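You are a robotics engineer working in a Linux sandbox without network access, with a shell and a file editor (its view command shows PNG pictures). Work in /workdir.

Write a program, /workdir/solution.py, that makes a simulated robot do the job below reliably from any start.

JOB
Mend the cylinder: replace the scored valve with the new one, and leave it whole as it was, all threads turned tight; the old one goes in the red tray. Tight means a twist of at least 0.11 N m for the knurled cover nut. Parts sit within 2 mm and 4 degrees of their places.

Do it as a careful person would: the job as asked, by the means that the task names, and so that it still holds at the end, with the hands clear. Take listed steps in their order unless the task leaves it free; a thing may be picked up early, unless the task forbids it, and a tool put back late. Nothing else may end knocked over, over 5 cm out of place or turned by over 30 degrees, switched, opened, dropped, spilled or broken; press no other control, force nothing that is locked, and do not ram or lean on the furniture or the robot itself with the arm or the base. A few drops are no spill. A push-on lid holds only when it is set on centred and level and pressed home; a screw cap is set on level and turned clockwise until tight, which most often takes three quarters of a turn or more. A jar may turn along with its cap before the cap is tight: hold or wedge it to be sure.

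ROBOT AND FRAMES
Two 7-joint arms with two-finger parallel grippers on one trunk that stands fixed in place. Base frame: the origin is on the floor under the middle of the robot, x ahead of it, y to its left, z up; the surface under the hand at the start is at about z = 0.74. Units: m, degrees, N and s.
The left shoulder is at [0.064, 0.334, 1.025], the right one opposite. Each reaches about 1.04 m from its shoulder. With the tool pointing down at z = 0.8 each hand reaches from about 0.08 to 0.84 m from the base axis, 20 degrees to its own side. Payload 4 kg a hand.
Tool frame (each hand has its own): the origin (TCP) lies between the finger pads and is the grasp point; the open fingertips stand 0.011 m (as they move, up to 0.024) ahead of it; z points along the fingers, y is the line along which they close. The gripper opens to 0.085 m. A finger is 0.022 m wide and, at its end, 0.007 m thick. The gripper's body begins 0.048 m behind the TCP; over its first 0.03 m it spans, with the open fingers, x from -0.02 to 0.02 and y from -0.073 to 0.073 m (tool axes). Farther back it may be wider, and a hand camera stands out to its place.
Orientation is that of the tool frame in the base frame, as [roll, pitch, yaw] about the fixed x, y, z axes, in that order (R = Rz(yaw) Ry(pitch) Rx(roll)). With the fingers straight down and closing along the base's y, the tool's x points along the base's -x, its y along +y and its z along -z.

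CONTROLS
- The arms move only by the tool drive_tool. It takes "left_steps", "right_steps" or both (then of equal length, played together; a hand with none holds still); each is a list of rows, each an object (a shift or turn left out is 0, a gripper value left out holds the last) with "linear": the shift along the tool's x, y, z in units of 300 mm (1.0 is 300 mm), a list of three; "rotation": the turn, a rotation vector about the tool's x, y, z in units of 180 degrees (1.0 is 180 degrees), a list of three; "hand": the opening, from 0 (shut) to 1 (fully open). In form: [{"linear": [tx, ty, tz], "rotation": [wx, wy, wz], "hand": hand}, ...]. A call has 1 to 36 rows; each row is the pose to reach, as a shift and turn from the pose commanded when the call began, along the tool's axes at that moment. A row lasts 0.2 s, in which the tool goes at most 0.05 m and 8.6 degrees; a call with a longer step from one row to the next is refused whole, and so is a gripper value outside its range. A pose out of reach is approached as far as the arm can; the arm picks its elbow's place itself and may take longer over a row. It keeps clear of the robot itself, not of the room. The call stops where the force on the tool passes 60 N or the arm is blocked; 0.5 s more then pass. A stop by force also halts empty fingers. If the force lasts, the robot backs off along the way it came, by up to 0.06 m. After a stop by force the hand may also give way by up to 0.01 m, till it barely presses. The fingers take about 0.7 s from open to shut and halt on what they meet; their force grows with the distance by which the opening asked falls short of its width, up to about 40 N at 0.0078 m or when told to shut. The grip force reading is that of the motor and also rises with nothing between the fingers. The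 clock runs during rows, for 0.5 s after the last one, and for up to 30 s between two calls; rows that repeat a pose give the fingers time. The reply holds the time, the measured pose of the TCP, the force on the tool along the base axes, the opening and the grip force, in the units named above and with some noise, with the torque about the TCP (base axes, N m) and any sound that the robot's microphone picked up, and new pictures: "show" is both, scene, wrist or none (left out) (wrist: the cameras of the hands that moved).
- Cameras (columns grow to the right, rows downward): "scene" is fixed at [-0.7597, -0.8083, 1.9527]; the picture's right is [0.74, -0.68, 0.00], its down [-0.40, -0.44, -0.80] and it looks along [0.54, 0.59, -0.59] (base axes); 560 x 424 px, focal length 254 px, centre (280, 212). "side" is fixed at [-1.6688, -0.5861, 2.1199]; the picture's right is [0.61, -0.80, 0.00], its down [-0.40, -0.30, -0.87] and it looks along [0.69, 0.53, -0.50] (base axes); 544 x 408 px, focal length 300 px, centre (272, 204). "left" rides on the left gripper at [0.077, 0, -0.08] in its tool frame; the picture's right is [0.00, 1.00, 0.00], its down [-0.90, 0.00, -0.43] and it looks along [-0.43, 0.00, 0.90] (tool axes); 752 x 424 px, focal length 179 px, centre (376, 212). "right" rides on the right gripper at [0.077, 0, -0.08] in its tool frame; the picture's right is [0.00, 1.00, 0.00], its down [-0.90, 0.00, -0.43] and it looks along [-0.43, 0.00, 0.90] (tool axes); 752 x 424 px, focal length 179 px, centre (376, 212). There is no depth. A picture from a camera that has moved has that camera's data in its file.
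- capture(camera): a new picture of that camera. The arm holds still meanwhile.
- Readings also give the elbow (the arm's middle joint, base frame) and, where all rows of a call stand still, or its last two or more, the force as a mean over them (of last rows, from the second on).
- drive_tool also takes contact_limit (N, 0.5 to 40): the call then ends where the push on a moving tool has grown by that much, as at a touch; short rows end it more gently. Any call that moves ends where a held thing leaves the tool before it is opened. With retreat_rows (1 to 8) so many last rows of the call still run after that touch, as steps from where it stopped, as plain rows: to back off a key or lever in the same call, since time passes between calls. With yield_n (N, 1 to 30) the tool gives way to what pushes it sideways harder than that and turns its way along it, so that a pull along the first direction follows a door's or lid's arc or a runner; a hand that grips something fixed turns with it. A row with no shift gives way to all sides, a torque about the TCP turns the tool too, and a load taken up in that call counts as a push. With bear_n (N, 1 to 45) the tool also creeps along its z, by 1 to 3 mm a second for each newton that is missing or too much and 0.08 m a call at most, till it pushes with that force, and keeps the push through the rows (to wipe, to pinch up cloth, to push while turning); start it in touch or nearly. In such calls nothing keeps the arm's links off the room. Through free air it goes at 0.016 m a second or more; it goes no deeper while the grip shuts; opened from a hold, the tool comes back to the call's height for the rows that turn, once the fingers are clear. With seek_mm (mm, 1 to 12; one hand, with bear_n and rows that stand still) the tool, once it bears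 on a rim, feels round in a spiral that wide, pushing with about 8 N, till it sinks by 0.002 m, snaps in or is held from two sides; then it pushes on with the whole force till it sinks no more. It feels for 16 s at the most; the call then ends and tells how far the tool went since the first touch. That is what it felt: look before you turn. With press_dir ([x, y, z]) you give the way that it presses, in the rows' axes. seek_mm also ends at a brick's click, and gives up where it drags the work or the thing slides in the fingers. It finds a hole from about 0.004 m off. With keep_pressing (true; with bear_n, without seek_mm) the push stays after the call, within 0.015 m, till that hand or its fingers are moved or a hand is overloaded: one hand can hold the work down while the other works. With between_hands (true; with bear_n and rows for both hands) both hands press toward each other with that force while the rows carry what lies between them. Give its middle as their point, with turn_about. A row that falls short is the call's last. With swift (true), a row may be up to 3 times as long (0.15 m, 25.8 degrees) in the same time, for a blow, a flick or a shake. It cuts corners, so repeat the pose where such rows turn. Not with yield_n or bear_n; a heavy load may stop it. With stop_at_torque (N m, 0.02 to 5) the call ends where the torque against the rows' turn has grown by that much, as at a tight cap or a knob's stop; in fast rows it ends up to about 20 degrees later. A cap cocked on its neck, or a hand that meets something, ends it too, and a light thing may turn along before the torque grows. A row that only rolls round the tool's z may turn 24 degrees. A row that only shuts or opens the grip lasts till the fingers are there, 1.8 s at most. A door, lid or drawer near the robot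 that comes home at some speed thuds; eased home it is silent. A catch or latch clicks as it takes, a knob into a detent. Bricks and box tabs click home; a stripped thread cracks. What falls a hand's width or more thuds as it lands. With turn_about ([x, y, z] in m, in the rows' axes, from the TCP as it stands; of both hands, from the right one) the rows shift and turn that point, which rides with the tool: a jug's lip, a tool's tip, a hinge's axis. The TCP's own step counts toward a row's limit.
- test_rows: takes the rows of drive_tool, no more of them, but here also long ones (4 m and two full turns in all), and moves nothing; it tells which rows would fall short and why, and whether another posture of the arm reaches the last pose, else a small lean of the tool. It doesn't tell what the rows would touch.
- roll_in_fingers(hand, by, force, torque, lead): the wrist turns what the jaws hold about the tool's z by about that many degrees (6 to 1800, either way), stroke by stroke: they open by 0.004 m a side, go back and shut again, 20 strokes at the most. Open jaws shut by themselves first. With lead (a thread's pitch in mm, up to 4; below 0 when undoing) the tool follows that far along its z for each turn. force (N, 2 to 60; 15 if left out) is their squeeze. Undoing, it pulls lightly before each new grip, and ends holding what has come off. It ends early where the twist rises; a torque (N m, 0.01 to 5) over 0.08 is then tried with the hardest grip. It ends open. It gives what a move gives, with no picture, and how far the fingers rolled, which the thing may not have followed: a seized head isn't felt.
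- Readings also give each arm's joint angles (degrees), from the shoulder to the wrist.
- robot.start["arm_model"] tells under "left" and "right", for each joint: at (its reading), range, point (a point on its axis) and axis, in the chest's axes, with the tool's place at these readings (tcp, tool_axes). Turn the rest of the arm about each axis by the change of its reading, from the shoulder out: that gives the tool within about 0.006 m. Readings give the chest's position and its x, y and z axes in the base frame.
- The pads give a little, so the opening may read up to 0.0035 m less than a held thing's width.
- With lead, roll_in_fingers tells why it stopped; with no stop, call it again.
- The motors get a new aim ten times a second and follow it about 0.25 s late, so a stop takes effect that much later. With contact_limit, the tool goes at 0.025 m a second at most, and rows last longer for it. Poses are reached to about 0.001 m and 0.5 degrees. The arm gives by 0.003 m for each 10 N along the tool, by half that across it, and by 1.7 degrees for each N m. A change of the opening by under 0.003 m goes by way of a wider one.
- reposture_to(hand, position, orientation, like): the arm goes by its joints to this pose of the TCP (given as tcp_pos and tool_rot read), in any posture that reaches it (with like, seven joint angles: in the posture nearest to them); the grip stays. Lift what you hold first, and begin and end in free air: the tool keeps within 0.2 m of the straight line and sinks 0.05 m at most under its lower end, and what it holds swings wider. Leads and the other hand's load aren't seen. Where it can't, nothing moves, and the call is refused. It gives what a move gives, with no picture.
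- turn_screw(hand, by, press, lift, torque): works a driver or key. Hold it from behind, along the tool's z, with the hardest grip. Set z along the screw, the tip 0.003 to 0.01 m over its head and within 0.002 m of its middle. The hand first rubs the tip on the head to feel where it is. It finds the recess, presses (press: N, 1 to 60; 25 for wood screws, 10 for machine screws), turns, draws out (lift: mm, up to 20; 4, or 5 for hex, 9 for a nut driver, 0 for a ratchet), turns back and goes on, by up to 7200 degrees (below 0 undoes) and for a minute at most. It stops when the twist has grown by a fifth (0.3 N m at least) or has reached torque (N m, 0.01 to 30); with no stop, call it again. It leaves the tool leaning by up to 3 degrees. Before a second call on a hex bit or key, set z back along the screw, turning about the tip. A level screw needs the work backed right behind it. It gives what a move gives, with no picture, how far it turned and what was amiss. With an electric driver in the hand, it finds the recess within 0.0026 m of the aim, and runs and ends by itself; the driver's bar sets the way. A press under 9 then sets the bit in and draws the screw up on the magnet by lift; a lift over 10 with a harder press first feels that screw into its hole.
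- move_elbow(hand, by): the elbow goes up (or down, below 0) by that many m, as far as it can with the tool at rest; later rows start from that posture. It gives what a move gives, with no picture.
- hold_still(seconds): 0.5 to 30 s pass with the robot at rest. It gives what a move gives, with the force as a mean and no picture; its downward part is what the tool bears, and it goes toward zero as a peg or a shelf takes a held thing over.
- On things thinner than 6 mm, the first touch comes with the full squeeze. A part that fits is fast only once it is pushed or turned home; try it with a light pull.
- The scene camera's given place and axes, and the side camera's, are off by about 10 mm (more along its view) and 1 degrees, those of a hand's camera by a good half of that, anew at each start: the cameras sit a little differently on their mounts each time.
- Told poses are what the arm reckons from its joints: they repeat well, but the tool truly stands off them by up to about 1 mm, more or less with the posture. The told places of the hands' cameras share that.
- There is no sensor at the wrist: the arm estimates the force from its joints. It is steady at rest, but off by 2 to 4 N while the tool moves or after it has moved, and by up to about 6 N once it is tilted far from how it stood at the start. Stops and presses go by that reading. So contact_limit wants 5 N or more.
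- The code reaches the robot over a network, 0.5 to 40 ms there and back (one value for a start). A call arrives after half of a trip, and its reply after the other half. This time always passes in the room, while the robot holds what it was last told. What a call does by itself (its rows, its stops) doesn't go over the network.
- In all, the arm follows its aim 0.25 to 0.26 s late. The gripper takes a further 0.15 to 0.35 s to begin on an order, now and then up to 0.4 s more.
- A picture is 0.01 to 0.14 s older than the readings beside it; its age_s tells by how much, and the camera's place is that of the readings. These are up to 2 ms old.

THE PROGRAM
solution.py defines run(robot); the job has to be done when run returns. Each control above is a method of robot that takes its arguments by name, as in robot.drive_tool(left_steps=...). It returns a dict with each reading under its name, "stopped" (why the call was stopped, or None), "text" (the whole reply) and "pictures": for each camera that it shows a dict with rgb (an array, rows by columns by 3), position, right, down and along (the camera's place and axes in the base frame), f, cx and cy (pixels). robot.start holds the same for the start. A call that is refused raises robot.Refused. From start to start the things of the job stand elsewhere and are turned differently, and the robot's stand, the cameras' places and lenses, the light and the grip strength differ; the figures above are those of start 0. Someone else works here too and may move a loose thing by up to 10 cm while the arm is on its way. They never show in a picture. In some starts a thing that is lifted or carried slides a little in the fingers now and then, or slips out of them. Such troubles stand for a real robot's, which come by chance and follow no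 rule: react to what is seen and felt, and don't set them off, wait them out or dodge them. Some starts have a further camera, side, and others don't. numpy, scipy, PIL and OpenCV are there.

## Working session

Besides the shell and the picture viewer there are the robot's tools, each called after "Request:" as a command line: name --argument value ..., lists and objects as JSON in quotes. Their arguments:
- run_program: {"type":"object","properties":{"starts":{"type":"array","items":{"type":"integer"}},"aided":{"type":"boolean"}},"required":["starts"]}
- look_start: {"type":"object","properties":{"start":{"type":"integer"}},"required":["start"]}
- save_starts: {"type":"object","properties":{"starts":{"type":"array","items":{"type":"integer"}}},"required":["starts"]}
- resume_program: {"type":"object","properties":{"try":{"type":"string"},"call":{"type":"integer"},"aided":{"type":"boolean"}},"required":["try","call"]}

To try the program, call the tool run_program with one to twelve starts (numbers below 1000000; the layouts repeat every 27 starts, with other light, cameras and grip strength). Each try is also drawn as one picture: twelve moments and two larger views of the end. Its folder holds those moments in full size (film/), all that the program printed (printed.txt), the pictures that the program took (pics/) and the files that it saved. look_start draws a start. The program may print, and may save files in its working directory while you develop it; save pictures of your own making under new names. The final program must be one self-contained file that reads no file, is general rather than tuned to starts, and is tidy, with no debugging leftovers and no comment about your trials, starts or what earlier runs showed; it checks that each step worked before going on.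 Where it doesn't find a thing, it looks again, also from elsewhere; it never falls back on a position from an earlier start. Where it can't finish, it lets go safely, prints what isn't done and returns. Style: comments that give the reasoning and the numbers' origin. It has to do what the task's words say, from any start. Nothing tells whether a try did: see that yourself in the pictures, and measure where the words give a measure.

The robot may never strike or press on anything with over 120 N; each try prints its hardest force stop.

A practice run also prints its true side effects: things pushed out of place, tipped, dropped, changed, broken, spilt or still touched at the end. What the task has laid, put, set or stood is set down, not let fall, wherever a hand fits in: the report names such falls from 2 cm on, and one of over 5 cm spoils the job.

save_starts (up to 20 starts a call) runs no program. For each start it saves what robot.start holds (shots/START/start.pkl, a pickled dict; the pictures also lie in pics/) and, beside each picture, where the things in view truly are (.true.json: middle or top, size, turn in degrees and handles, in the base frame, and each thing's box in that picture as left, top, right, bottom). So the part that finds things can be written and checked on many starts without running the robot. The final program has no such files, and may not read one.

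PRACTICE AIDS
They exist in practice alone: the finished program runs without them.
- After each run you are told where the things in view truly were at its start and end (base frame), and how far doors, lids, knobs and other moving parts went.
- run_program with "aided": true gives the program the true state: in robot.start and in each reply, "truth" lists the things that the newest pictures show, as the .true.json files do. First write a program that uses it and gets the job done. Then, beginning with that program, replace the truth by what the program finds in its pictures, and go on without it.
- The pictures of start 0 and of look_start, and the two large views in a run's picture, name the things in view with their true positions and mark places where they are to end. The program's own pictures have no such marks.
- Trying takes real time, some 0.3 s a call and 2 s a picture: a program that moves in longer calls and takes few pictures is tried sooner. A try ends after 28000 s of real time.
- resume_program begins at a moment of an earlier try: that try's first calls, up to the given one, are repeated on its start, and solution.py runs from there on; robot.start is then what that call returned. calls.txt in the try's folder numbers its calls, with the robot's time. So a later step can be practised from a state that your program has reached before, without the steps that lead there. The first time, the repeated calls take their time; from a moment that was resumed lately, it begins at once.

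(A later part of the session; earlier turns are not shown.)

```bash
cd /workdir && sed -n 901,1359p solution.py
```

```text
            sightings += [(views[-1], *mark) for mark in sight_marks(views[-1], self.cylinder)]
        frame = calibrate(self.arm.lens, sightings, self.cylinder)
        if frame is None:
            raise Trouble("the views of the cylinder don't agree")
        # The height is felt on the cover, halfway between its boss and its end.
        touch = min((frame @ hand_at((32, 0, COVER_TOP + TIP), spin) for spin in (90, 270)),
                    key=lambda tool: abs(wrist_angle(tool)))
        self.travel(shift(z=HOVER) @ touch, opening=3)
        self.arm.feel(shift(z=-15) @ touch)
        if not self.arm.stopped:
            raise Trouble("the cover isn't felt where it was seen")
        frame = calibrate(self.arm.lens, sightings, shift(z=self.arm.tool[2, 3] - touch[2, 3]) @ frame)
        # Nuts and bolts look the same from both ends; the rods tell which is which.
        self.cylinder = max((frame, frame @ turn(z=180)), key=lambda each: score_of(CYLINDER, views, each))

    def survey(self):
        # The left hand starts over the workplace; it waits in front of its own shoulder.
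        self.idle_arm.reach(pose((400, 250, TABLE + 360), axes=self.idle_arm.tool[:3, :3]))
        views, sightings = self.find_cylinder()
        self.measure_cylinder(views, sightings)
        for nut, stud in zip(self.nuts, STUDS):
            nut.home = self.cylinder @ shift(*stud, COVER_TOP)
        self.cover.home = self.cylinder @ shift(z=RIM)
        self.old.home = self.new.home = self.cylinder @ shift(VALVE_SEAT, 0, CHEST_FLOOR)
        for part in (*self.nuts, self.cover, self.old):
            part.frame, part.fitted = part.home, True
        self.table = Table(self.cylinder, views)
        self.table.learn(views, self.others())
        for part in (self.tray, self.new):
            self.look_for(part, views)
            self.table.learn(views, self.others())
        self.first_views = views
        for part in self.others():
            part.first = part.frame

    def hidden(self, point, view):
        """Whether the cylinder stands between the camera and a point beside it."""
        point, eye = placed(np.linalg.inv(self.cylinder), [point, view.camera[:3, 3]])
        return point[2] < CHEST_FLOOR and slab(48, 40, 0, COVER_TOP).hides(point[None], eye)[0]

    def best_match(self, part, found):
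        """The best of some poses and scores, leaving out those that put the part inside something or in mid air."""
        gap = self.table.gauge(self.steady(part), strangers=False)
        for frame, score in ranked(found):
            points = placed(frame, np.vstack([part.shape.corners, part.shape.core]))
            if -4 < min(gap(points), points[:, 2].min() - self.table.level) < 2 + part.shape.radius / 2:
                return frame, score
        return None, 0.0

    def sight(self, part, view):
        """Whether the part shows near where it was last, and lying the same way; if so, its pose is noted."""
        frame, score = self.best_match(part, search(part.shape, [view], part.frame, 14, 2, part.yaws))
        if score > part.seen:
            part.frame = frame
        return score > part.seen

    def match(self, part, views, place, fallen, close):
        """The best pose and score for a part near a place; one that has fallen may lie any way."""
        views = [view for view in views if not self.hidden(place + part.shape.middle, view)]
        if len(views) < 2:
            return None, 0.0
        if not fallen:
            return self.best_match(part, search(part.shape, views, pose(place), 14, 2, part.yaws))
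        found = [each for lie in (np.eye(4), *part.lies) for each in search(
            part.shape, views, part.resting(place, lie), 14, 2 if close else 3.5, part.yaws, (-4, 0, 4), UPRIGHT, 2)]
        if not close:
            return self.best_match(part, found)
        found = [fit(part.shape, views, frame, ANY_WAY, 2) for frame, _ in ranked(found)[:6]]
        frame, score = self.best_match(part, found)
        if frame is not None and tilt_of(frame) < 20:
            # Unless the pictures are clearly against it, it stands level, and on the table.
            level = part.resting((*placed(frame, part.shape.middle)[:2], frame[2, 3]), turn(z=yaw_of(frame)))
            for guess, free in ((shift(z=self.table.level - level[2, 3]) @ level, LEVEL), (level, UPRIGHT)):
                plain, plain_score = fit(part.shape, views, guess, free)
                if plain_score > 0.9 * score:
                    return plain, score
        return frame, score

    def look_round(self, point):
        """Views of a point from three sides, each from as low as the hand has room."""
        gap = self.table.gauge(self.others())
        outward = np.append(point[:2] - self.cylinder[:2, 3], 0)
        point = point + outward * 25 / max(np.linalg.norm(outward), 50)
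        views = []
        for heading in (90, 180, 270) if self.arm.joints[6] < 0 else (270, 180, 90):
            tool = hand_at(point + (0, 0, 70), heading)
            while gap(placed(tool, np.vstack([HAND, fingers(WIDEST), fingers(0)]))) < (50 if self.arm.load else 25):
                tool = shift(z=20) @ tool
            views.append(self.look_from(tool, opening=WIDEST))
        return views

    def likely_places(self, part, views, fallen):
        """Where it is worth trying the part's shape: at patches of its colour, and on top of the cylinder."""
        if part.colour:
            places = list(self.table.patches_of(part, views, self.steady(part) if fallen else self.others(part)))
        else:
            # The cover has the wood's colour, but its plate shows from afar, lying flat or propped on its boss.
            found = search(part.shape, views, self.cylinder, 360, 6, part.yaws, (0, 20), keep=24)
            places = [np.append(frame[:2, 3], self.table.level) for frame, _ in ranked(found, 20)[:5]]
        if fallen and part.perches:
            places += list(placed(self.cylinder, grid((-30, 0, 30), (-26, 0, 26), part.perches)[:, :3]))
        return places

    def candidates(self, part, views, fallen):
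        """Poses and scores from close by of what is like a part, in some views and then from two sets of places."""
        def likeness(views, place, close):
            frame, score = self.match(part, views, place, fallen, close)
            if fallen and frame is not None and self.first_views and apart(frame, part.first) > 10:
                # A likeness that showed there before the part can have come is something else's; noise gives 0.05.
                before = sorted(score_of(part.shape, [view], frame) for view in self.first_views)
                score -= max(np.mean(before[-3:]) - 0.05, 0)
            return frame, score

        checked = []
        for spots in ((None,) if views else ()) + LOOKOUTS:
            views = self.overview(self.cylinder, spots) if spots else views
            found = [likeness(views[:3], place, close=False) for place in self.likely_places(part, views, fallen)]
            for guess, score in ranked(found, 8)[:3]:
                if score > part.seen / 2 and all(apart(guess, other) > 8 for other in checked):
                    checked.append(guess)
                    middle = placed(guess, part.shape.middle)
                    place = np.append(middle[:2], part.shape.lowest(guess))
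                    yield likeness(self.look_round(middle), place, close=True)

    def look_for(self, part, views=None, fallen=False):
        """Search for a part till it is sure or there is nowhere else to look, and note its pose."""
        found = []
        for frame, score in self.candidates(part, views, fallen):
            # A fallen part may be half hidden. A fair likeness is worth a try: the fingers will tell.
            if score > part.seen * (0.7 if fallen else 1):
                found.append((frame, score))
            if score > part.sure * (1.25 if fallen else 1):
                break
        if found:
            part.found_at(ranked(found)[0][0])
        elif part.lies and not fallen:
            self.look_for(part, fallen=True)
        else:
            raise Trouble(f"{part.name} isn't to be found")

    def find(self, part):
        """Look at a loose part where it was last, and search for it if it has gone."""
        above = [(lifted(hand_at(part.middle, heading)), 0) for heading in range(60, 301, 30)]
        # From the cylinder's side the camera would have the chest in its way.
        above = [(tool, max(apart(tool, self.cylinder) - apart(tool @ shift(x=77), self.cylinder), 0) / 3)
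                 for tool, _ in above]
        if not self.sight(part, self.look_from(self.handiest(part, above, lambda tool: WIDEST)[0], opening=60)):
            self.look_for(part)

    def height_error(self, part, frame):
        """How far a part is seen above a pose, its level place being known."""
        seen, _ = search(part.shape, [self.arm.look()], frame, 0, 1, heights=around(12, 0.5), free=("z",))[0]
        return seen[2, 3] - frame[2, 3]

    # ---- picking up and setting down

    def aim_at(self, part):
        """Hover short of the best grip on a part; returns that grip and the part's width in it."""
        grip, self.awkward = self.handiest(part, list(part.grips()), lambda tool: np.ptp(part.span(tool)) + part.play)
        width = np.ptp(part.span(grip))
        self.travel(grip @ shift(z=-HOVER), width + part.play)
        return grip, width

    def pick(self, part):
        """Grip a part and lift it clear."""
        arm = self.arm
        if not part.fitted:
            if self.stands(part):
                self.find(part)
            self.aim_at(part)
            if self.stands(part) and not self.sight(part, arm.look()):
                self.look_for(part)
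        grip, width = self.aim_at(part)
        # In the chest a wall can stop the fingers early; 2 mm of a part are enough to fish it out by.
        if arm.feel(grip, 4) < 6 or self.awkward and part.overlap(arm.tool) > 2:
            arm.grip(0)
        # Closing, the fingers centre the part between them. The pads give, so the opening reads up to 3.5 mm short.
        self.hold = shift(y=-np.mean(part.span(arm.tool))) @ relative(arm.tool, part.frame)
        if (8 if self.awkward else width - 3.5) < arm.opening < width + 5:
            if part.fitted and part in self.nuts:
                self.unscrew(part)
            arm.load, part.fitted = width, False
            if arm.feel(arm.aim @ shift(z=-HOVER), 4, limit=20) < HOVER / 3:
                return
        part.misses.append(grip)
        part.lost = True
        arm.grip(width + part.play)
        arm.feel(grip @ shift(z=-HOVER), 5, limit=20)

    def stands(self, part):
        """Whether a part is upright on the table or in the tray, where one picture tells its place."""
        return tilt_of(part.frame) < 1 and part.frame[2, 3] < self.table.level + TRAY_FLOOR + 2

    def tool_for(self, frame):
        """Where the tool is when the held part is at this pose."""
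        return frame @ np.linalg.inv(self.hold)

    def let_go(self, part):
        self.arm.grip(self.arm.opening + part.play)
        self.arm.move(self.arm.aim @ shift(z=-HOVER), 8)

    def best_way_down(self, part, places):
        """The handiest pose of the tool that puts the held part on one of some places, upright if it can."""
        lie = np.eye(4) if tilt_of(self.hold) > 135 else DOWN @ self.hold
        choices = [(self.tool_for(part.resting(place, turn(z=yaw) @ lie)), 10 * (index > 0))
                   for index, place in enumerate(places) for yaw in range(0, 360, 15)]
        return self.handiest(part, choices, lambda tool: self.arm.load + part.play)[0]

    def touch_down(self, goal):
        self.travel(shift(z=HOVER) @ goal)
        self.arm.feel(shift(z=-10) @ goal)

    def set_down(self, part, goal):
        """Lower the held part till it bears, let go, and see whether it stands."""
        self.touch_down(goal)
        part.frame = goal @ self.hold
        self.let_go(part)
        part.lost = not (self.stands(part) and self.sight(part, self.arm.look()))
        return not part.lost

    def room_to_swing(self, part):
        """A pose of the fingertips on bare table about which the hand can lean both ways."""
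        sweep = np.vstack([placed(shift(z=TIP - max(lean - SWING, 0)) @ leaning(np.eye(4), lean), HAND)
                           for lean in (-SWING, 0, SWING, part.swing)])
        size = max(part.shape.radius, 22)
        places = [self.table.free_place(self.others(part), size + room) for room in (45, 70, 100)]
        tools = [hand_at(place + (0, 0, SKIM + TIP), heading) for place in places for heading in range(0, 360, 15)]
        # With the wrist at -90 the hand swings across the arm, and ends leaning to the left with the elbow in.
        choices = [(tool, abs(wrist_angle(tool) + 90)) for tool in tools]
        return self.handiest(part, choices, lambda tool: WIDEST, sweep)[0] @ shift(z=TIP)

    def roll_over(self, part):
        """Stand up a held part that is upside down or on its side: one swing of the hand for each face."""
        arm, width, tips = self.arm, self.arm.load, self.room_to_swing(part)
        tilt = np.degrees(np.arctan2(self.hold[0, 2], -self.hold[2, 2]))
        nearest = min(part.rests, key=lambda rest: abs(wrap(tilt - rest)))
        way, upright = np.sign(nearest), turn(y=tilt) @ self.hold

        def lying(angle):
            return part.resting(tips[:3, 3] - (0, 0, SKIM), tips @ turn(y=-way * angle) @ upright)

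        rests = [rest for rest in part.rests if 0 < rest <= abs(nearest)]
        angle, lean = rests[0], way * wrap(tilt - nearest)
        for rest, next_rest in zip(rests, rests[1:] + [0]):
            self.touch_down(self.tool_for(lying(angle)))
            # The fingers stay close beside it while the hand swings back, so that a nut can't roll away.
            # Their ends reach 3 mm past its middle, so that the slanting pads have enough of it.
            arm.grip(arm.opening + part.play)
            for each in np.linspace(lean, -SWING, 9):
                arm.feel(leaning(tips @ shift(x=-3 * way), way * each), 5)
            arm.grip(0)
            arm.load, self.hold = width, relative(arm.tool, lying(rest))
            # What the swing leaves short of the next face, it tips by its own weight.
            angle = max(rest - SWING - part.swing, next_rest)
            lean = rest - angle - SWING
        self.set_down(part, self.tool_for(lying(angle)))

    def park(self, part):
        """Lay the held part on bare table near the cylinder, with room round it for the open fingers."""
        radius = max(part.shape.radius, 22) + (45 if self.awkward else 18)
        for _ in range(3):
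            place = self.table.free_place(self.others(part), radius)
            goal = self.best_way_down(part, [place])
            self.travel(lifted(goal))
            part.frame = self.arm.tool @ self.hold
            if not self.awkward:
                self.table.learn([self.arm.look()], self.others())
            if self.table.room(self.others(part))[self.table.away(place) < 1].min() > radius - 10:
                break
        return self.set_down(part, goal)

    def in_tray(self, part):
        x, y, z = relative(self.tray.frame, pose(part.middle))[:3, 3]
        return abs(x) < 47 and abs(y) < 37 and z < 22

    def put_in_tray(self, part):
        self.find(self.tray)
        places = placed(self.tray.frame, grid((0, -22, 22), (0, -12, 12), (TRAY_FLOOR,))[:, :3])
        return self.set_down(part, self.best_way_down(part, places)) and self.in_tray(part)

    def review_hold(self, part):
        """See whether the held part has slid. Of the small ones, too little shows to tell more than the height."""
        frame = self.arm.tool @ self.hold
        if part is self.cover:
            frame, _ = search(COVER, [self.arm.look()], frame, 4, 1, around(9, 3), around(10, 2), UPRIGHT)[0]
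        else:
            frame = shift(z=self.height_error(part, frame)) @ frame
        self.hold = relative(self.arm.tool, frame)

    def lower_on(self, part, seat):
        """Lower the held part on to its seat on the cylinder; True if it has gone all the way."""
        def is_down():
            return (self.arm.tool @ self.hold)[2, 3] - seat[2, 3] < 2.5

        def goal(above):
            tool = self.tool_for(seat)
            level = hand_at((0, 0, 0), heading_of(tool))
            return pose(seat[:3, 3] + (0, 0, above) - (level @ self.hold)[:3, 3]) @ level

        for _ in range(2):
            self.travel(goal(part.depth + 14))
            self.review_hold(part)
            self.arm.reach(goal(part.depth + 7))
            self.arm.feel(goal(-4))
            if not is_down():
                self.review_hold(part)
            if not is_down():
                self.arm.seek()
            if is_down():
                return True
        return False

    def check_seat(self, part):
        """Let go of a part on the cylinder, and see whether it sits as low as it should."""
        part.frame, part.fitted = part.home, True
        self.let_go(part)
        if abs(self.height_error(part, part.home)) > 2.5:
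            self.recover(part)
        return part.fitted and part.frame[2, 3] - part.home[2, 3] < 2

    def seat(self, part):
        if self.lower_on(part, part.home):
            return self.check_seat(part)
        self.park(part)
        return False

    def deliver(self, part, put):
        """Pick a part up and put it somewhere, anew if it is dropped or doesn't end up there."""
        part.misses = []
        for _ in range(30):
            try:
                if part.lost:
                    self.recover(part)
                elif not self.arm.load:
                    self.pick(part)
                elif tilt_of(self.hold) < 135 and abs(self.hold[1, 2]) < 0.6:
                    self.roll_over(part)
                elif self.awkward:
                    self.park(part)
                elif put(part):
                    return
            except Slipped:
                print(f"{part.name} has slipped from the fingers.".capitalize())
                part.frame, part.lost = self.arm.tool @ self.hold, True
            except Blocked as blocked:
                part.misses.append(blocked.goal)
        raise Trouble(f"{part.name} can't be brought to its place")

    def recover(self, part):
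        """Find out what has become of a part that isn't where it was thought to be."""
        self.arm.move(lifted(self.arm.aim), 15)
        self.look_for(part, self.look_round(np.append(part.middle[:2], TABLE + RIM)), fallen=True)
        part.lost = False
        # It may have dropped straight back into its place, or on to the mouth of its thread.
        off = relative(part.home, part.frame)
        square = part in self.nuts or abs(off[1, 0]) < 0.1
        part.fitted = square and apart(part.frame, part.home) < 2.5 and tilt_of(off) < 4 and off[2, 3] < THREAD + 3

    # ---- the nuts

    def unscrew(self, nut):
        """Roll a nut off its stud. A call lasts a minute, which is about two of the thread's six turns."""
        to_go = (nut.home[2, 3] + THREAD - nut.frame[2, 3]) / PITCH * 360
        for _ in range(10):
            if to_go < -180 or to_go < 360 and (self.arm.stopped or self.arm.opening < 20):
                # At the very mouth of the thread a nut can jam; half a turn inward frees it.
                self.arm.reach(self.nut_grip(nut, THREAD - 2), opening=24)
                to_go = self.arm.screw(180, torque=TIGHT)
            to_go -= self.arm.screw(-1800, force=40)
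            if "come off" in self.arm.stopped:
                return
            if "nothing" in self.arm.stopped or "left the tool" in self.arm.stopped:
                raise Slipped
        raise Trouble(f"{nut.name} doesn't come off its stud")

    def nut_grip(self, nut, height):
        """The tool round a nut that is so far up its thread, too high to rub on the cover once it is down."""
        return hand_at(nut.home[:3, 3] + (0, 0, height + TIP + 4), heading_of(self.arm.aim))

    def turn_tight(self, calls):
        """Turn a nut, by two turns a call, till it takes the torque. Returns how far that was, or None."""
        rolled = 0
        for _ in range(calls):
            rolled += self.arm.screw(720, torque=TIGHT)
            if "rose to the torque" in self.arm.stopped or "too hard" in self.arm.stopped:
                return rolled
        return None

    def screw_on(self, nut):
        """Set the held nut on its stud and run it down till it bears."""
        if not self.lower_on(nut, pose(nut.home[:3, 3] + (0, 0, THREAD), yaw_of(self.arm.aim @ self.hold))):
            self.park(nut)
            return False
        # One turn makes it fast on the thread; then the fingers can be centred on the stud.
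        left = THREAD - PITCH * self.arm.screw(360, torque=TIGHT) / 360
        nut.frame, nut.fitted = shift(z=left) @ nut.home, True
        self.arm.reach(self.nut_grip(nut, left))
        rolled = self.turn_tight(4)
        if not self.check_seat(nut):
            return False
        if rolled is None:
            # Both ends of a nut look alike, but upside down it slides over the thread and never draws tight.
            nut.frame, nut.fitted = nut.resting(nut.home[:3, 3], turn(x=180)), False
            return False
        # One that is tight a whole turn early has jammed, and has to come off again.
        return rolled / 360 > left / PITCH - 1

    def tighten(self, nut):
        """Try each nut twice more once all are down: drawing one down eases its neighbours."""
        grip = self.nut_grip(nut, 0)
        self.travel(shift(z=HOVER) @ grip, opening=30)
        self.arm.feel(grip, 4)
        # On a nut that is tight already, weak fingers can slip for some strokes before the torque is felt.
        if None in (self.turn_tight(4), self.turn_tight(4)) or not self.check_seat(nut):
            raise Trouble(f"{nut.name} doesn't come tight")

    # ---- all of it

    def check_tray(self):
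        self.find(self.tray)
        self.find(self.old)
        if not self.in_tray(self.old):
            self.deliver(self.old, self.put_in_tray)

    def steps(self):
        return [("find the cylinder, the red tray and the new valve", self.survey),
                *((f"take off {nut.name}", self.deliver, nut, self.park) for nut in self.nuts),
                ("take off the cover", self.deliver, self.cover, self.park),
                ("put the scored valve in the red tray", self.deliver, self.old, self.put_in_tray),
                ("fit the new valve", self.deliver, self.new, self.seat),
                ("put the cover back", self.deliver, self.cover, self.seat),
                *((f"screw on {nut.name}", self.deliver, nut, self.screw_on) for nut in self.nuts),
                *((f"tighten {nut.name}", self.tighten, nut) for nut in self.nuts),
                ("see that the scored valve is still in the red tray", self.check_tray)]

    def stand_clear(self):
        """Set down on bare table whatever is still held, and draw the open hand back."""
        arm = self.arm
        if arm.load:
            with contextlib.suppress(Slipped):
                with contextlib.suppress(Blocked):
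                    self.travel(lifted(pose(self.table.free_place(self.others(), 80), axes=arm.aim[:3, :3])))
                arm.feel(shift(z=TABLE - arm.aim[2, 3]) @ arm.aim, 4)
        arm.grip(arm.opening + Part.play)
        arm.move(lifted(arm.aim, TABLE + OVERVIEW), 20)


def run(robot):
    job = Job(robot)
    steps = job.steps()
    try:
        while steps:
            _, action, *arguments = steps[0]
            action(*arguments)
            steps.pop(0)
        print("Done: the new valve is fitted, the four nuts are tight, and the scored valve is in the red tray.")
    except (Trouble, robot.Refused) as trouble:
        print(f"Stopped: {trouble}. Not done: {'; '.join(step[0] for step in steps)}.")
    job.stand_clear()
```

Request:
run_program --starts '[218,221,226,229,232,233,235,237,238,240,241,242]'

```text
start 218: the program ran to its end; ended at 2260 s after 384 calls; force stops 0; side effects: none; picture: runs/029_start218/film.png
truly, at the start (base frame, m): new valve middle [0.5, -0.276, 0.75], turned 70.0 degrees; steam chest cover middle [0.55, -0.47, 0.847], turned -90.0 degrees; knurled cover nut middle [0.516, -0.428, 0.846], turned -90.0 degrees; knurled cover nut middle [0.583, -0.429, 0.846], turned -90.0 degrees; knurled cover nut middle [0.517, -0.511, 0.846], turned -90.0 degrees; knurled cover nut middle [0.584, -0.512, 0.846], turned -90.0 degrees; worn tray top [0.545, -0.645, 0.744], turned -90.0 degrees; ashpan middle [0.531, -0.104, 0.766], turned -90.0 degrees
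truly, at the end (base frame, m): new valve middle [0.55, -0.475, 0.822], turned -90.0 degrees; steam chest cover middle [0.55, -0.47, 0.847], turned -90.0 degrees; knurled cover nut middle [0.516, -0.428, 0.846], turned -104.0 degrees; knurled cover nut middle [0.583, -0.429, 0.846], turned -123.0 degrees; knurled cover nut middle [0.516, -0.512, 0.846], turned -68.0 degrees; knurled cover nut middle [0.584, -0.512, 0.846], turned -88.0 degrees; scored valve middle [0.547, -0.65, 0.754], turned -75.0 degrees; worn tray top [0.545, -0.645, 0.744], turned -90.0 degrees; red tray middle [0.545, -0.645, 0.751], turned -90.0 degrees; firebar middle [0.474, 0.3, 0.761], turned -90.0 degrees; firebar middle [0.496, 0.3, 0.761], turned -90.0 degrees; firebar middle [0.518, 0.3, 0.761], turned -90.0 degrees; steam chest leaflet middle [0.813, -0.508, 0.873], turned -74.0 degrees; firebar middle [0.54, 0.3, 0.761], turned -90.0 degrees; firebar middle [0.562, 0.3, 0.761], turned -90.0 degrees; firebar rest middle [0.551, 0.3, 0.752], turned -90.0 degrees
Done: the new valve is fitted, the four nuts are tight, and the scored valve is in the red tray.

start 221: the program ran to its end; ended at 2392 s after 399 calls; force stops 0; side effects: none; picture: runs/029_start221/film.png
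truly, at the start (base frame, m): new valve middle [0.345, -0.471, 0.75], turned 156.0 degrees; steam chest cover middle [0.55, -0.47, 0.847], turned -90.0 degrees; knurled cover nut middle [0.517, -0.428, 0.846], turned -90.0 degrees; knurled cover nut middle [0.584, -0.428, 0.846], turned -90.0 degrees; knurled cover nut middle [0.517, -0.511, 0.846], turned -90.0 degrees; knurled cover nut middle [0.584, -0.511, 0.846], turned -90.0 degrees; worn tray top [0.545, -0.645, 0.744], turned -90.0 degrees; ashpan middle [0.531, -0.104, 0.766], turned -90.0 degrees; copper fire ring middle [0.683, -0.1, 0.752], turned -90.0 degrees; steel fire arch middle [0.666, 0.078, 0.763], turned 0.0 degrees; red tray middle [0.545, -0.645, 0.751], turned -90.0 degrees
truly, at the end (base frame, m): new valve middle [0.55, -0.475, 0.822], turned -90.0 degrees; steam chest cover middle [0.551, -0.469, 0.847], turned -90.0 degrees; knurled cover nut middle [0.517, -0.428, 0.846], turned -112.0 degrees; knurled cover nut middle [0.584, -0.428, 0.846], turned -127.0 degrees; knurled cover nut middle [0.517, -0.511, 0.846], turned -64.0 degrees; knurled cover nut middle [0.584, -0.511, 0.846], turned -123.0 degrees; scored valve middle [0.546, -0.65, 0.754], turned -75.0 degrees; worn tray top [0.545, -0.645, 0.744], turned -90.0 degrees; red tray middle [0.545, -0.645, 0.751], turned -90.0 degrees; steam chest leaflet middle [0.82, -0.596, 0.873], turned -93.0 degrees; firebar middle [0.474, 0.3, 0.761], turned -90.0 degrees; firebar middle [0.496, 0.3, 0.761], turned -90.0 degrees; firebar middle [0.518, 0.3, 0.761], turned -90.0 degrees; firebar middle [0.54, 0.3, 0.761], turned -90.0 degrees; firebar middle [0.562, 0.3, 0.761], turned -90.0 degrees; firebar rest middle [0.551, 0.3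, 0.752], turned -90.0 degrees
Done: the new valve is fitted, the four nuts are tight, and the scored valve is in the red tray.

start 226: the program ran to its end; ended at 2262 s after 381 calls; force stops 0; side effects: none; picture: runs/029_start226/film.png
truly, at the start (base frame, m): new valve middle [0.568, -0.314, 0.75], turned 12.0 degrees; steam chest cover middle [0.55, -0.47, 0.847], turned -90.0 degrees; knurled cover nut middle [0.516, -0.428, 0.846], turned -90.0 degrees; knurled cover nut middle [0.583, -0.429, 0.846], turned -90.0 degrees; knurled cover nut middle [0.517, -0.511, 0.846], turned -90.0 degrees; knurled cover nut middle [0.584, -0.512, 0.846], turned -90.0 degrees; worn tray top [0.545, -0.645, 0.744], turned -90.0 degrees; ashpan middle [0.531, -0.104, 0.766], turned -90.0 degrees; red tray middle [0.545, -0.645, 0.751], turned -90.0 degrees; copper fire ring middle [0.683, -0.1, 0.752], turned -90.0 degrees; steel fire arch middle [0.666, 0.078, 0.763], turned 0.0 degrees
truly, at the end (base frame, m): new valve middle [0.55, -0.475, 0.822], turned -90.0 degrees; steam chest cover middle [0.55, -0.47, 0.847], turned -90.0 degrees; knurled cover nut middle [0.516, -0.428, 0.846], turned -104.0 degrees; knurled cover nut middle [0.583, -0.429, 0.846], turned -130.0 degrees; knurled cover nut middle [0.516, -0.512, 0.846], turned -64.0 degrees; knurled cover nut middle [0.584, -0.512, 0.846], turned -90.0 degrees; scored valve middle [0.546, -0.65, 0.754], turned -75.0 degrees; worn tray top [0.545, -0.645, 0.744], turned -90.0 degrees; red tray middle [0.545, -0.645, 0.751], turned -90.0 degrees; firebar middle [0.474, 0.3, 0.761], turned -90.0 degrees; firebar middle [0.496, 0.3, 0.761], turned -90.0 degrees; firebar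 middle [0.518, 0.3, 0.761], turned -90.0 degrees; firebar middle [0.54, 0.3, 0.761], turned -90.0 degrees; firebar middle [0.562, 0.3, 0.761], turned -90.0 degrees; firebar rest middle [0.551, 0.3, 0.752], turned -90.0 degrees; steam chest leaflet middle [0.829, -0.412, 0.873], turned -89.0 degrees
Done: the new valve is fitted, the four nuts are tight, and the scored valve is in the red tray.

start 229: the program ran to its end; ended at 2593 s after 512 calls; force stops 0; side effects: none; picture: runs/029_start229/film.png
truly, at the start (base frame, m): new valve middle [0.42, -0.428, 0.75], turned -7.0 degrees; steam chest cover middle [0.55, -0.47, 0.847], turned -90.0 degrees; knurled cover nut middle [0.517, -0.428, 0.846], turned -90.0 degrees; knurled cover nut middle [0.584, -0.428, 0.846], turned -90.0 degrees; knurled cover nut middle [0.517, -0.511, 0.846], turned -90.0 degrees; knurled cover nut middle [0.584, -0.511, 0.846], turned -90.0 degrees; worn tray top [0.545, -0.645, 0.744], turned -90.0 degrees; red tray middle [0.545, -0.645, 0.751], turned -90.0 degrees; ashpan middle [0.531, -0.104, 0.766], turned -90.0 degrees; steel fire arch middle [0.666, 0.078, 0.763], turned 0.0 degrees
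truly, at the end (base frame, m): new valve middle [0.55, -0.475, 0.822], turned -90.0 degrees; steam chest cover middle [0.551, -0.471, 0.847], turned -90.0 degrees; knurled cover nut middle [0.517, -0.428, 0.846], turned -103.0 degrees; knurled cover nut middle [0.584, -0.428, 0.846], turned -133.0 degrees; knurled cover nut middle [0.517, -0.511, 0.846], turned -59.0 degrees; knurled cover nut middle [0.584, -0.511, 0.846], turned -94.0 degrees; scored valve middle [0.545, -0.649, 0.754], turned -90.0 degrees; worn tray top [0.545, -0.645, 0.744], turned -90.0 degrees; red tray middle [0.545, -0.645, 0.751], turned -90.0 degrees; firebar middle [0.474, 0.3, 0.761], turned -90.0 degrees; firebar middle [0.496, 0.3, 0.761], turned -90.0 degrees; firebar middle [0.518, 0.3, 0.761], turned -90.0 degrees; firebar middle [0.54, 0.3, 0.761], turned -90.0 degrees; firebar middle [0.562, 0.3, 0.761], turned -90.0 degrees; firebar rest middle [0.551, 0.3, 0.752], turned -90.0 degrees; steam chest leaflet middle [0.86, -0.5, 0.873], turned -86.0 degrees
Done: the new valve is fitted, the four nuts are tight, and the scored valve is in the red tray.

start 232: the program ran to its end; ended at 2300 s after 405 calls; force stops 0; side effects: none; picture: runs/029_start232/film.png
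truly, at the start (base frame, m): new valve middle [0.679, -0.374, 0.75], turned 119.0 degrees; steam chest cover middle [0.55, -0.47, 0.847], turned -90.0 degrees; knurled cover nut middle [0.517, -0.428, 0.846], turned -90.0 degrees; knurled cover nut middle [0.584, -0.428, 0.846], turned -90.0 degrees; knurled cover nut middle [0.517, -0.511, 0.846], turned -90.0 degrees; knurled cover nut middle [0.584, -0.511, 0.846], turned -90.0 degrees; worn tray top [0.545, -0.645, 0.744], turned -90.0 degrees; ashpan middle [0.531, -0.104, 0.766], turned -90.0 degrees; copper fire ring middle [0.683, -0.1, 0.752], turned -90.0 degrees; steel fire arch middle [0.666, 0.078, 0.763], turned 0.0 degrees
truly, at the end (base frame, m): new valve middle [0.55, -0.475, 0.822], turned -90.0 degrees; steam chest cover middle [0.551, -0.47, 0.847], turned -90.0 degrees; knurled cover nut middle [0.517, -0.428, 0.846], turned -109.0 degrees; knurled cover nut middle [0.584, -0.428, 0.846], turned -124.0 degrees; knurled cover nut middle [0.517, -0.511, 0.846], turned -69.0 degrees; knurled cover nut middle [0.584, -0.511, 0.846], turned -99.0 degrees; scored valve middle [0.546, -0.65, 0.754], turned -75.0 degrees; worn tray top [0.545, -0.645, 0.744], turned -90.0 degrees; red tray middle [0.545, -0.645, 0.751], turned -90.0 degrees; firebar middle [0.474, 0.3, 0.761], turned -90.0 degrees; firebar middle [0.496, 0.3, 0.761], turned -90.0 degrees; firebar middle [0.518, 0.3, 0.761], turned -90.0 degrees; firebar middle [0.54, 0.3, 0.761], turned -90.0 degrees; firebar middle [0.562, 0.3, 0.761], turned -90.0 degrees; firebar rest middle [0.551, 0.3, 0.752], turned -90.0 degrees; steam chest leaflet middle [0.856, -0.516, 0.873], turned -97.0 degrees
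Done: the new valve is fitted, the four nuts are tight, and the scored valve is in the red tray.

start 233: the program ran to its end; ended at 2301 s after 404 calls; force stops 0; side effects: none; picture: runs/029_start233/film.png
truly, at the start (base frame, m): new valve middle [0.521, -0.319, 0.75], turned -20.0 degrees; steam chest cover middle [0.55, -0.47, 0.847], turned -90.0 degrees; knurled cover nut middle [0.517, -0.428, 0.846], turned -90.0 degrees; knurled cover nut middle [0.584, -0.428, 0.846], turned -90.0 degrees; knurled cover nut middle [0.517, -0.511, 0.846], turned -90.0 degrees; knurled cover nut middle [0.584, -0.511, 0.846], turned -90.0 degrees; worn tray top [0.545, -0.645, 0.744], turned -90.0 degrees; red tray middle [0.545, -0.645, 0.751], turned -90.0 degrees; ashpan middle [0.531, -0.104, 0.766], turned -90.0 degrees; steam chest leaflet middle [0.785, -0.476, 0.873], turned -86.0 degrees
truly, at the end (base frame, m): new valve middle [0.55, -0.475, 0.822], turned -90.0 degrees; steam chest cover middle [0.551, -0.47, 0.847], turned -90.0 degrees; knurled cover nut middle [0.517, -0.428, 0.846], turned -104.0 degrees; knurled cover nut middle [0.584, -0.428, 0.846], turned -137.0 degrees; knurled cover nut middle [0.517, -0.511, 0.846], turned -61.0 degrees; knurled cover nut middle [0.584, -0.511, 0.846], turned -74.0 degrees; scored valve middle [0.544, -0.645, 0.754], turned 180.0 degrees; worn tray top [0.545, -0.645, 0.744], turned -90.0 degrees; red tray middle [0.545, -0.645, 0.751], turned -90.0 degrees; firebar middle [0.474, 0.3, 0.761], turned -90.0 degrees; firebar middle [0.496, 0.3, 0.761], turned -90.0 degrees; steam chest leaflet middle [0.785, -0.476, 0.873], turned -86.0 degrees; firebar middle [0.518, 0.3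, 0.761], turned -90.0 degrees; firebar middle [0.54, 0.3, 0.761], turned -90.0 degrees; firebar middle [0.562, 0.3, 0.761], turned -90.0 degrees; firebar rest middle [0.551, 0.3, 0.752], turned -90.0 degrees
Done: the new valve is fitted, the four nuts are tight, and the scored valve is in the red tray.

start 235: the program ran to its end; ended at 2278 s after 403 calls; force stops 0; side effects: none; picture: runs/029_start235/film.png
truly, at the start (base frame, m): new valve middle [0.634, -0.336, 0.75], turned 98.0 degrees; steam chest cover middle [0.6, -0.47, 0.847], turned -90.0 degrees; knurled cover nut middle [0.567, -0.428, 0.846], turned -90.0 degrees; knurled cover nut middle [0.634, -0.428, 0.846], turned -90.0 degrees; knurled cover nut middle [0.567, -0.511, 0.846], turned -90.0 degrees; knurled cover nut middle [0.634, -0.511, 0.846], turned -90.0 degrees; worn tray top [0.496, -0.577, 0.744], turned -44.0 degrees; red tray middle [0.496, -0.577, 0.751], turned -44.0 degrees; ashpan middle [0.581, -0.104, 0.766], turned -90.0 degrees
truly, at the end (base frame, m): new valve middle [0.601, -0.475, 0.822], turned -90.0 degrees; steam chest cover middle [0.601, -0.47, 0.847], turned -90.0 degrees; knurled cover nut middle [0.567, -0.428, 0.846], turned -88.0 degrees; knurled cover nut middle [0.634, -0.428, 0.846], turned 124.0 degrees; knurled cover nut middle [0.567, -0.511, 0.846], turned -102.0 degrees; knurled cover nut middle [0.634, -0.511, 0.846], turned -80.0 degrees; scored valve middle [0.497, -0.581, 0.754], turned -75.0 degrees; worn tray top [0.496, -0.577, 0.744], turned -44.0 degrees; red tray middle [0.496, -0.577, 0.751], turned -44.0 degrees; firebar middle [0.524, 0.3, 0.761], turned -90.0 degrees; firebar middle [0.546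, 0.3, 0.761], turned -90.0 degrees; firebar middle [0.568, 0.3, 0.761], turned -90.0 degrees; firebar middle [0.59, 0.3, 0.761], turned -90.0 degrees; firebar middle [0.612, 0.3, 0.761], turned -90.0 degrees; firebar rest middle [0.601, 0.3, 0.752], turned -90.0 degrees; steam chest leaflet middle [0.845, -0.48, 0.873], turned -89.0 degrees
Done: the new valve is fitted, the four nuts are tight, and the scored valve is in the red tray.

start 237: the program ran to its end; ended at 2277 s after 402 calls; force stops 0; side effects: none; picture: runs/029_start237/film.png
truly, at the start (base frame, m): new valve middle [0.434, -0.305, 0.75], turned 18.0 degrees; steam chest cover middle [0.55, -0.47, 0.847], turned -90.0 degrees; knurled cover nut middle [0.517, -0.428, 0.846], turned -90.0 degrees; knurled cover nut middle [0.584, -0.428, 0.846], turned -90.0 degrees; knurled cover nut middle [0.517, -0.511, 0.846], turned -90.0 degrees; knurled cover nut middle [0.584, -0.511, 0.846], turned -90.0 degrees; worn tray top [0.415, -0.508, 0.744], turned -91.0 degrees; red tray middle [0.415, -0.508, 0.751], turned -91.0 degrees; ashpan middle [0.531, -0.104, 0.766], turned -90.0 degrees
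truly, at the end (base frame, m): new valve middle [0.551, -0.475, 0.822], turned -90.0 degrees; steam chest cover middle [0.551, -0.47, 0.847], turned -90.0 degrees; knurled cover nut middle [0.517, -0.428, 0.846], turned 147.0 degrees; knurled cover nut middle [0.584, -0.428, 0.846], turned -108.0 degrees; knurled cover nut middle [0.517, -0.511, 0.846], turned -18.0 degrees; knurled cover nut middle [0.584, -0.511, 0.846], turned -65.0 degrees; scored valve middle [0.415, -0.51, 0.754], turned -90.0 degrees; worn tray top [0.415, -0.508, 0.744], turned -91.0 degrees; red tray middle [0.415, -0.508, 0.751], turned -91.0 degrees; firebar middle [0.474, 0.3, 0.761], turned -90.0 degrees; firebar middle [0.496, 0.3, 0.761], turned -90.0 degrees; firebar middle [0.518, 0.3, 0.761], turned -90.0 degrees; firebar middle [0.54, 0.3, 0.761], turned -90.0 degrees; firebar middle [0.562, 0.3, 0.761], turned -90.0 degrees; firebar rest middle [0.551, 0.3, 0.752], turned -90.0 degrees; steam chest leaflet middle [0.763, -0.603, 0.873], turned -85.0 degrees
Done: the new valve is fitted, the four nuts are tight, and the scored valve is in the red tray.

start 238: the program ran to its end; ended at 2324 s after 402 calls; force stops 0; side effects: none; picture: runs/029_start238/film.png
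truly, at the start (base frame, m): new valve middle [0.559, -0.348, 0.75], turned -119.0 degrees; steam chest cover middle [0.55, -0.47, 0.847], turned -90.0 degrees; knurled cover nut middle [0.517, -0.428, 0.846], turned -90.0 degrees; knurled cover nut middle [0.584, -0.428, 0.846], turned -90.0 degrees; knurled cover nut middle [0.517, -0.511, 0.846], turned -90.0 degrees; knurled cover nut middle [0.584, -0.511, 0.846], turned -90.0 degrees; worn tray top [0.556, -0.613, 0.744], turned -81.0 degrees; red tray middle [0.556, -0.613, 0.751], turned -81.0 degrees; ashpan middle [0.531, -0.104, 0.766], turned -90.0 degrees; steel fire arch middle [0.666, 0.078, 0.763], turned 0.0 degrees; copper fire ring middle [0.683, -0.1, 0.752], turned -90.0 degrees; damper middle [0.661, 0.172, 0.754], turned -90.0 degrees; steam chest leaflet middle [0.839, -0.421, 0.873], turned -82.0 degrees; grate leaflet middle [0.885, 0.1, 0.873], turned -90.0 degrees
truly, at the end (base frame, m): new valve middle [0.55, -0.475, 0.822], turned -90.0 degrees; steam chest cover middle [0.551, -0.47, 0.847], turned -90.0 degrees; knurled cover nut middle [0.517, -0.428, 0.846], turned -117.0 degrees; knurled cover nut middle [0.584, -0.428, 0.846], turned -107.0 degrees; knurled cover nut middle [0.517, -0.511, 0.846], turned -85.0 degrees; knurled cover nut middle [0.584, -0.511, 0.846], turned -86.0 degrees; scored valve middle [0.554, -0.612, 0.754], turned 135.0 degrees; worn tray top [0.556, -0.613, 0.744], turned -81.0 degrees; red tray middle [0.556, -0.613, 0.751], turned -81.0 degrees; firebar middle [0.474, 0.3, 0.761], turned -90.0 degrees; firebar middle [0.496, 0.3, 0.761], turned -90.0 degrees; firebar middle [0.518, 0.3, 0.761], turned -90.0 degrees; firebar middle [0.54,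 0.3, 0.761], turned -90.0 degrees; firebar middle [0.562, 0.3, 0.761], turned -90.0 degrees; firebar rest middle [0.551, 0.3, 0.752], turned -90.0 degrees; steam chest leaflet middle [0.839, -0.421, 0.873], turned -82.0 degrees
Done: the new valve is fitted, the four nuts are tight, and the scored valve is in the red tray.

start 240: the program ran to its end; ended at 2460 s after 391 calls; force stops 0; side effects: none; picture: runs/029_start240/film.png
truly, at the start (base frame, m): new valve middle [0.691, -0.603, 0.75], turned -19.0 degrees; steam chest cover middle [0.65, -0.47, 0.847], turned -90.0 degrees; knurled cover nut middle [0.616, -0.428, 0.846], turned -90.0 degrees; knurled cover nut middle [0.683, -0.429, 0.846], turned -90.0 degrees; knurled cover nut middle [0.617, -0.511, 0.846], turned -90.0 degrees; knurled cover nut middle [0.684, -0.512, 0.846], turned -90.0 degrees; worn tray top [0.606, -0.315, 0.744], turned -58.0 degrees; red tray middle [0.606, -0.315, 0.751], turned -58.0 degrees; ashpan middle [0.631, -0.104, 0.766], turned -90.0 degrees
truly, at the end (base frame, m): new valve middle [0.65, -0.475, 0.822], turned -91.0 degrees; steam chest cover middle [0.651, -0.471, 0.847], turned -90.0 degrees; knurled cover nut middle [0.616, -0.428, 0.846], turned -119.0 degrees; knurled cover nut middle [0.684, -0.428, 0.846], turned 104.0 degrees; knurled cover nut middle [0.616, -0.511, 0.846], turned 148.0 degrees; knurled cover nut middle [0.684, -0.511, 0.846], turned -30.0 degrees; scored valve middle [0.606, -0.317, 0.754], turned -90.0 degrees; worn tray top [0.606, -0.315, 0.744], turned -58.0 degrees; red tray middle [0.606, -0.315, 0.751], turned -58.0 degrees; ashpan middle [0.631, -0.104, 0.766], turned -90.0 degrees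; firebar middle [0.574, 0.3, 0.761], turned -90.0 degrees; firebar middle [0.596, 0.3, 0.761], turned -90.0 degrees; steam chest leaflet middle [0.898, -0.49, 0.873], turned -91.0 degrees; firebar middle [0.618, 0.3, 0.761], turned -90.0 degrees; copper fire ring middle [0.783, -0.1, 0.752], turned -90.0 degrees; firebar middle [0.64, 0.3, 0.761], turned -90.0 degrees
Done: the new valve is fitted, the four nuts are tight, and the scored valve is in the red tray.

start 241: the program ran to its end; ended at 2280 s after 401 calls; force stops 0; side effects: none; picture: runs/029_start241/film.png
truly, at the start (base frame, m): new valve middle [0.433, -0.364, 0.75], turned -46.0 degrees; steam chest cover middle [0.55, -0.47, 0.847], turned -90.0 degrees; knurled cover nut middle [0.517, -0.428, 0.846], turned -90.0 degrees; knurled cover nut middle [0.584, -0.428, 0.846], turned -90.0 degrees; knurled cover nut middle [0.517, -0.511, 0.846], turned -90.0 degrees; knurled cover nut middle [0.584, -0.511, 0.846], turned -90.0 degrees; worn tray top [0.545, -0.645, 0.744], turned -90.0 degrees; red tray middle [0.545, -0.645, 0.751], turned -90.0 degrees; steam chest leaflet middle [0.776, -0.531, 0.873], turned -93.0 degrees; ashpan middle [0.531, -0.104, 0.766], turned -90.0 degrees
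truly, at the end (base frame, m): new valve middle [0.55, -0.476, 0.822], turned -90.0 degrees; steam chest cover middle [0.551, -0.47, 0.847], turned -90.0 degrees; knurled cover nut middle [0.517, -0.428, 0.846], turned -114.0 degrees; knurled cover nut middle [0.584, -0.428, 0.846], turned -131.0 degrees; knurled cover nut middle [0.517, -0.511, 0.846], turned -62.0 degrees; knurled cover nut middle [0.584, -0.511, 0.846], turned -89.0 degrees; scored valve middle [0.547, -0.65, 0.754], turned -75.0 degrees; worn tray top [0.545, -0.645, 0.744], turned -90.0 degrees; red tray middle [0.545, -0.645, 0.751], turned -90.0 degrees; steam chest leaflet middle [0.776, -0.531, 0.873], turned -93.0 degrees; firebar middle [0.474, 0.3, 0.761], turned -90.0 degrees; firebar middle [0.496, 0.3, 0.761], turned -90.0 degrees; firebar middle [0.518, 0.3, 0.761], turned -90.0 degrees; firebar middle [0.54, 0.3, 0.761], turned -90.0 degrees; firebar middle [0.562, 0.3, 0.761], turned -90.0 degrees; firebar rest middle [0.551, 0.3, 0.752], turned -90.0 degrees
Done: the new valve is fitted, the four nuts are tight, and the scored valve is in the red tray.

start 242: the program ran to its end; ended at 2414 s after 448 calls; force stops 0; side effects: none; picture: runs/029_start242/film.png
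truly, at the start (base frame, m): new valve middle [0.657, -0.3, 0.75], turned -77.0 degrees; steam chest cover middle [0.55, -0.47, 0.847], turned -90.0 degrees; knurled cover nut middle [0.516, -0.428, 0.846], turned -90.0 degrees; knurled cover nut middle [0.583, -0.429, 0.846], turned -90.0 degrees; knurled cover nut middle [0.517, -0.511, 0.846], turned -90.0 degrees; knurled cover nut middle [0.584, -0.512, 0.846], turned -90.0 degrees; worn tray top [0.425, -0.512, 0.744], turned 8.0 degrees; red tray middle [0.425, -0.512, 0.751], turned 8.0 degrees; ashpan middle [0.531, -0.104, 0.766], turned -90.0 degrees
truly, at the end (base frame, m): new valve middle [0.55, -0.475, 0.822], turned -90.0 degrees; steam chest cover middle [0.55, -0.47, 0.847], turned -90.0 degrees; knurled cover nut middle [0.516, -0.428, 0.846], turned -106.0 degrees; knurled cover nut middle [0.583, -0.428, 0.846], turned -17.0 degrees; knurled cover nut middle [0.517, -0.511, 0.846], turned 179.0 degrees; knurled cover nut middle [0.583, -0.512, 0.846], turned -63.0 degrees; scored valve middle [0.425, -0.514, 0.754], turned -105.0 degrees; worn tray top [0.425, -0.512, 0.744], turned 8.0 degrees; red tray middle [0.425, -0.512, 0.751], turned 8.0 degrees; firebar middle [0.474, 0.3, 0.761], turned -90.0 degrees; firebar middle [0.496, 0.3, 0.761], turned -90.0 degrees; firebar middle [0.518, 0.3, 0.761], turned -90.0 degrees; firebar middle [0.54, 0.3, 0.761], turned -90.0 degrees; firebar middle [0.562, 0.3, 0.761], turned -90.0 degrees; firebar rest middle [0.551, 0.3, 0.752], turned -90.0 degrees; steam chest leaflet middle [0.775, -0.598, 0.873], turned -80.0 degrees
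The new valve has slipped from the fingers.
Done: the new valve is fitted, the four nuts are tight, and the scored valve is in the red tray.
```

```bash
cd /workdir && ls dev && ls runs/029_start229 && head -5 runs/029_start229/calls.txt && grep -n "roll_in" runs/029_start229/calls.txt | cut -c1-220 | tail -50
```

```text
base.py
cal.pkl
cal_008_start0.pkl
cal_008_start27.pkl
drop.py
e1.py
e2.py
e3.py
e4.py
e5.py
elb.py
ev.py
h.py
lg.sh
mk.sh
r1.py
rec.py
resume.py
s_chest.py
s_flip.py
s_nut.py
s_torque.py
scores.py
sheet.py
show.py
spy.py
sub.py
t1.py
t2.py
t3.py
t4.py
t5.py
u1.py
u10.py
u11.py
u2.py
u3.py
u4.py
u5.py
u6.py
u7.py
u8.py
u9.py
unused.py
v1.py
v2.py
v3.py
v4.py
v5.py
vis0.py
w1.py
w2.py
x1.py
x2.py
x3.py
calls.txt
film
film.png
pics
printed.txt
solution.py
1 3.0 s drive_tool
2 12.1 s drive_tool
3 13.2 s drive_tool
4 13.2 s capture
5 15.4 s drive_tool
66:66 180.8 s roll_in_fingers
67:67 251.4 s roll_in_fingers
68:68 319.4 s roll_in_fingers
85:85 423.8 s roll_in_fingers
86:86 493.9 s roll_in_fingers
87:87 561.7 s roll_in_fingers
107:107 669.4 s roll_in_fingers
108:108 739.6 s roll_in_fingers
109:109 807.3 s roll_in_fingers
127:127 909.9 s roll_in_fingers
128:128 979.6 s roll_in_fingers
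129:129 1048.1 s roll_in_fingers
368:368 1488.6 s roll_in_fingers
370:370 1547.6 s roll_in_fingers
371:371 1606.1 s roll_in_fingers
372:372 1645.9 s roll_in_fingers
399:399 1706.3 s roll_in_fingers
401:401 1765.6 s roll_in_fingers
402:402 1823.7 s roll_in_fingers
403:403 1863.2 s roll_in_fingers
435:435 1943.5 s roll_in_fingers
437:437 2003.1 s roll_in_fingers
438:438 2060.9 s roll_in_fingers
439:439 2101.6 s roll_in_fingers
459:459 2162.2 s roll_in_fingers
462:462 2222.0 s roll_in_fingers
463:463 2280.5 s roll_in_fingers
464:464 2328.8 s roll_in_fingers
473:473 2350.2 s roll_in_fingers
474:474 2427.0 s roll_in_fingers
482:482 2448.1 s roll_in_fingers
483:483 2461.7 s roll_in_fingers
491:491 2496.9 s roll_in_fingers
492:492 2547.1 s roll_in_fingers
500:500 2569.2 s roll_in_fingers
501:501 2580.9 s roll_in_fingers
```

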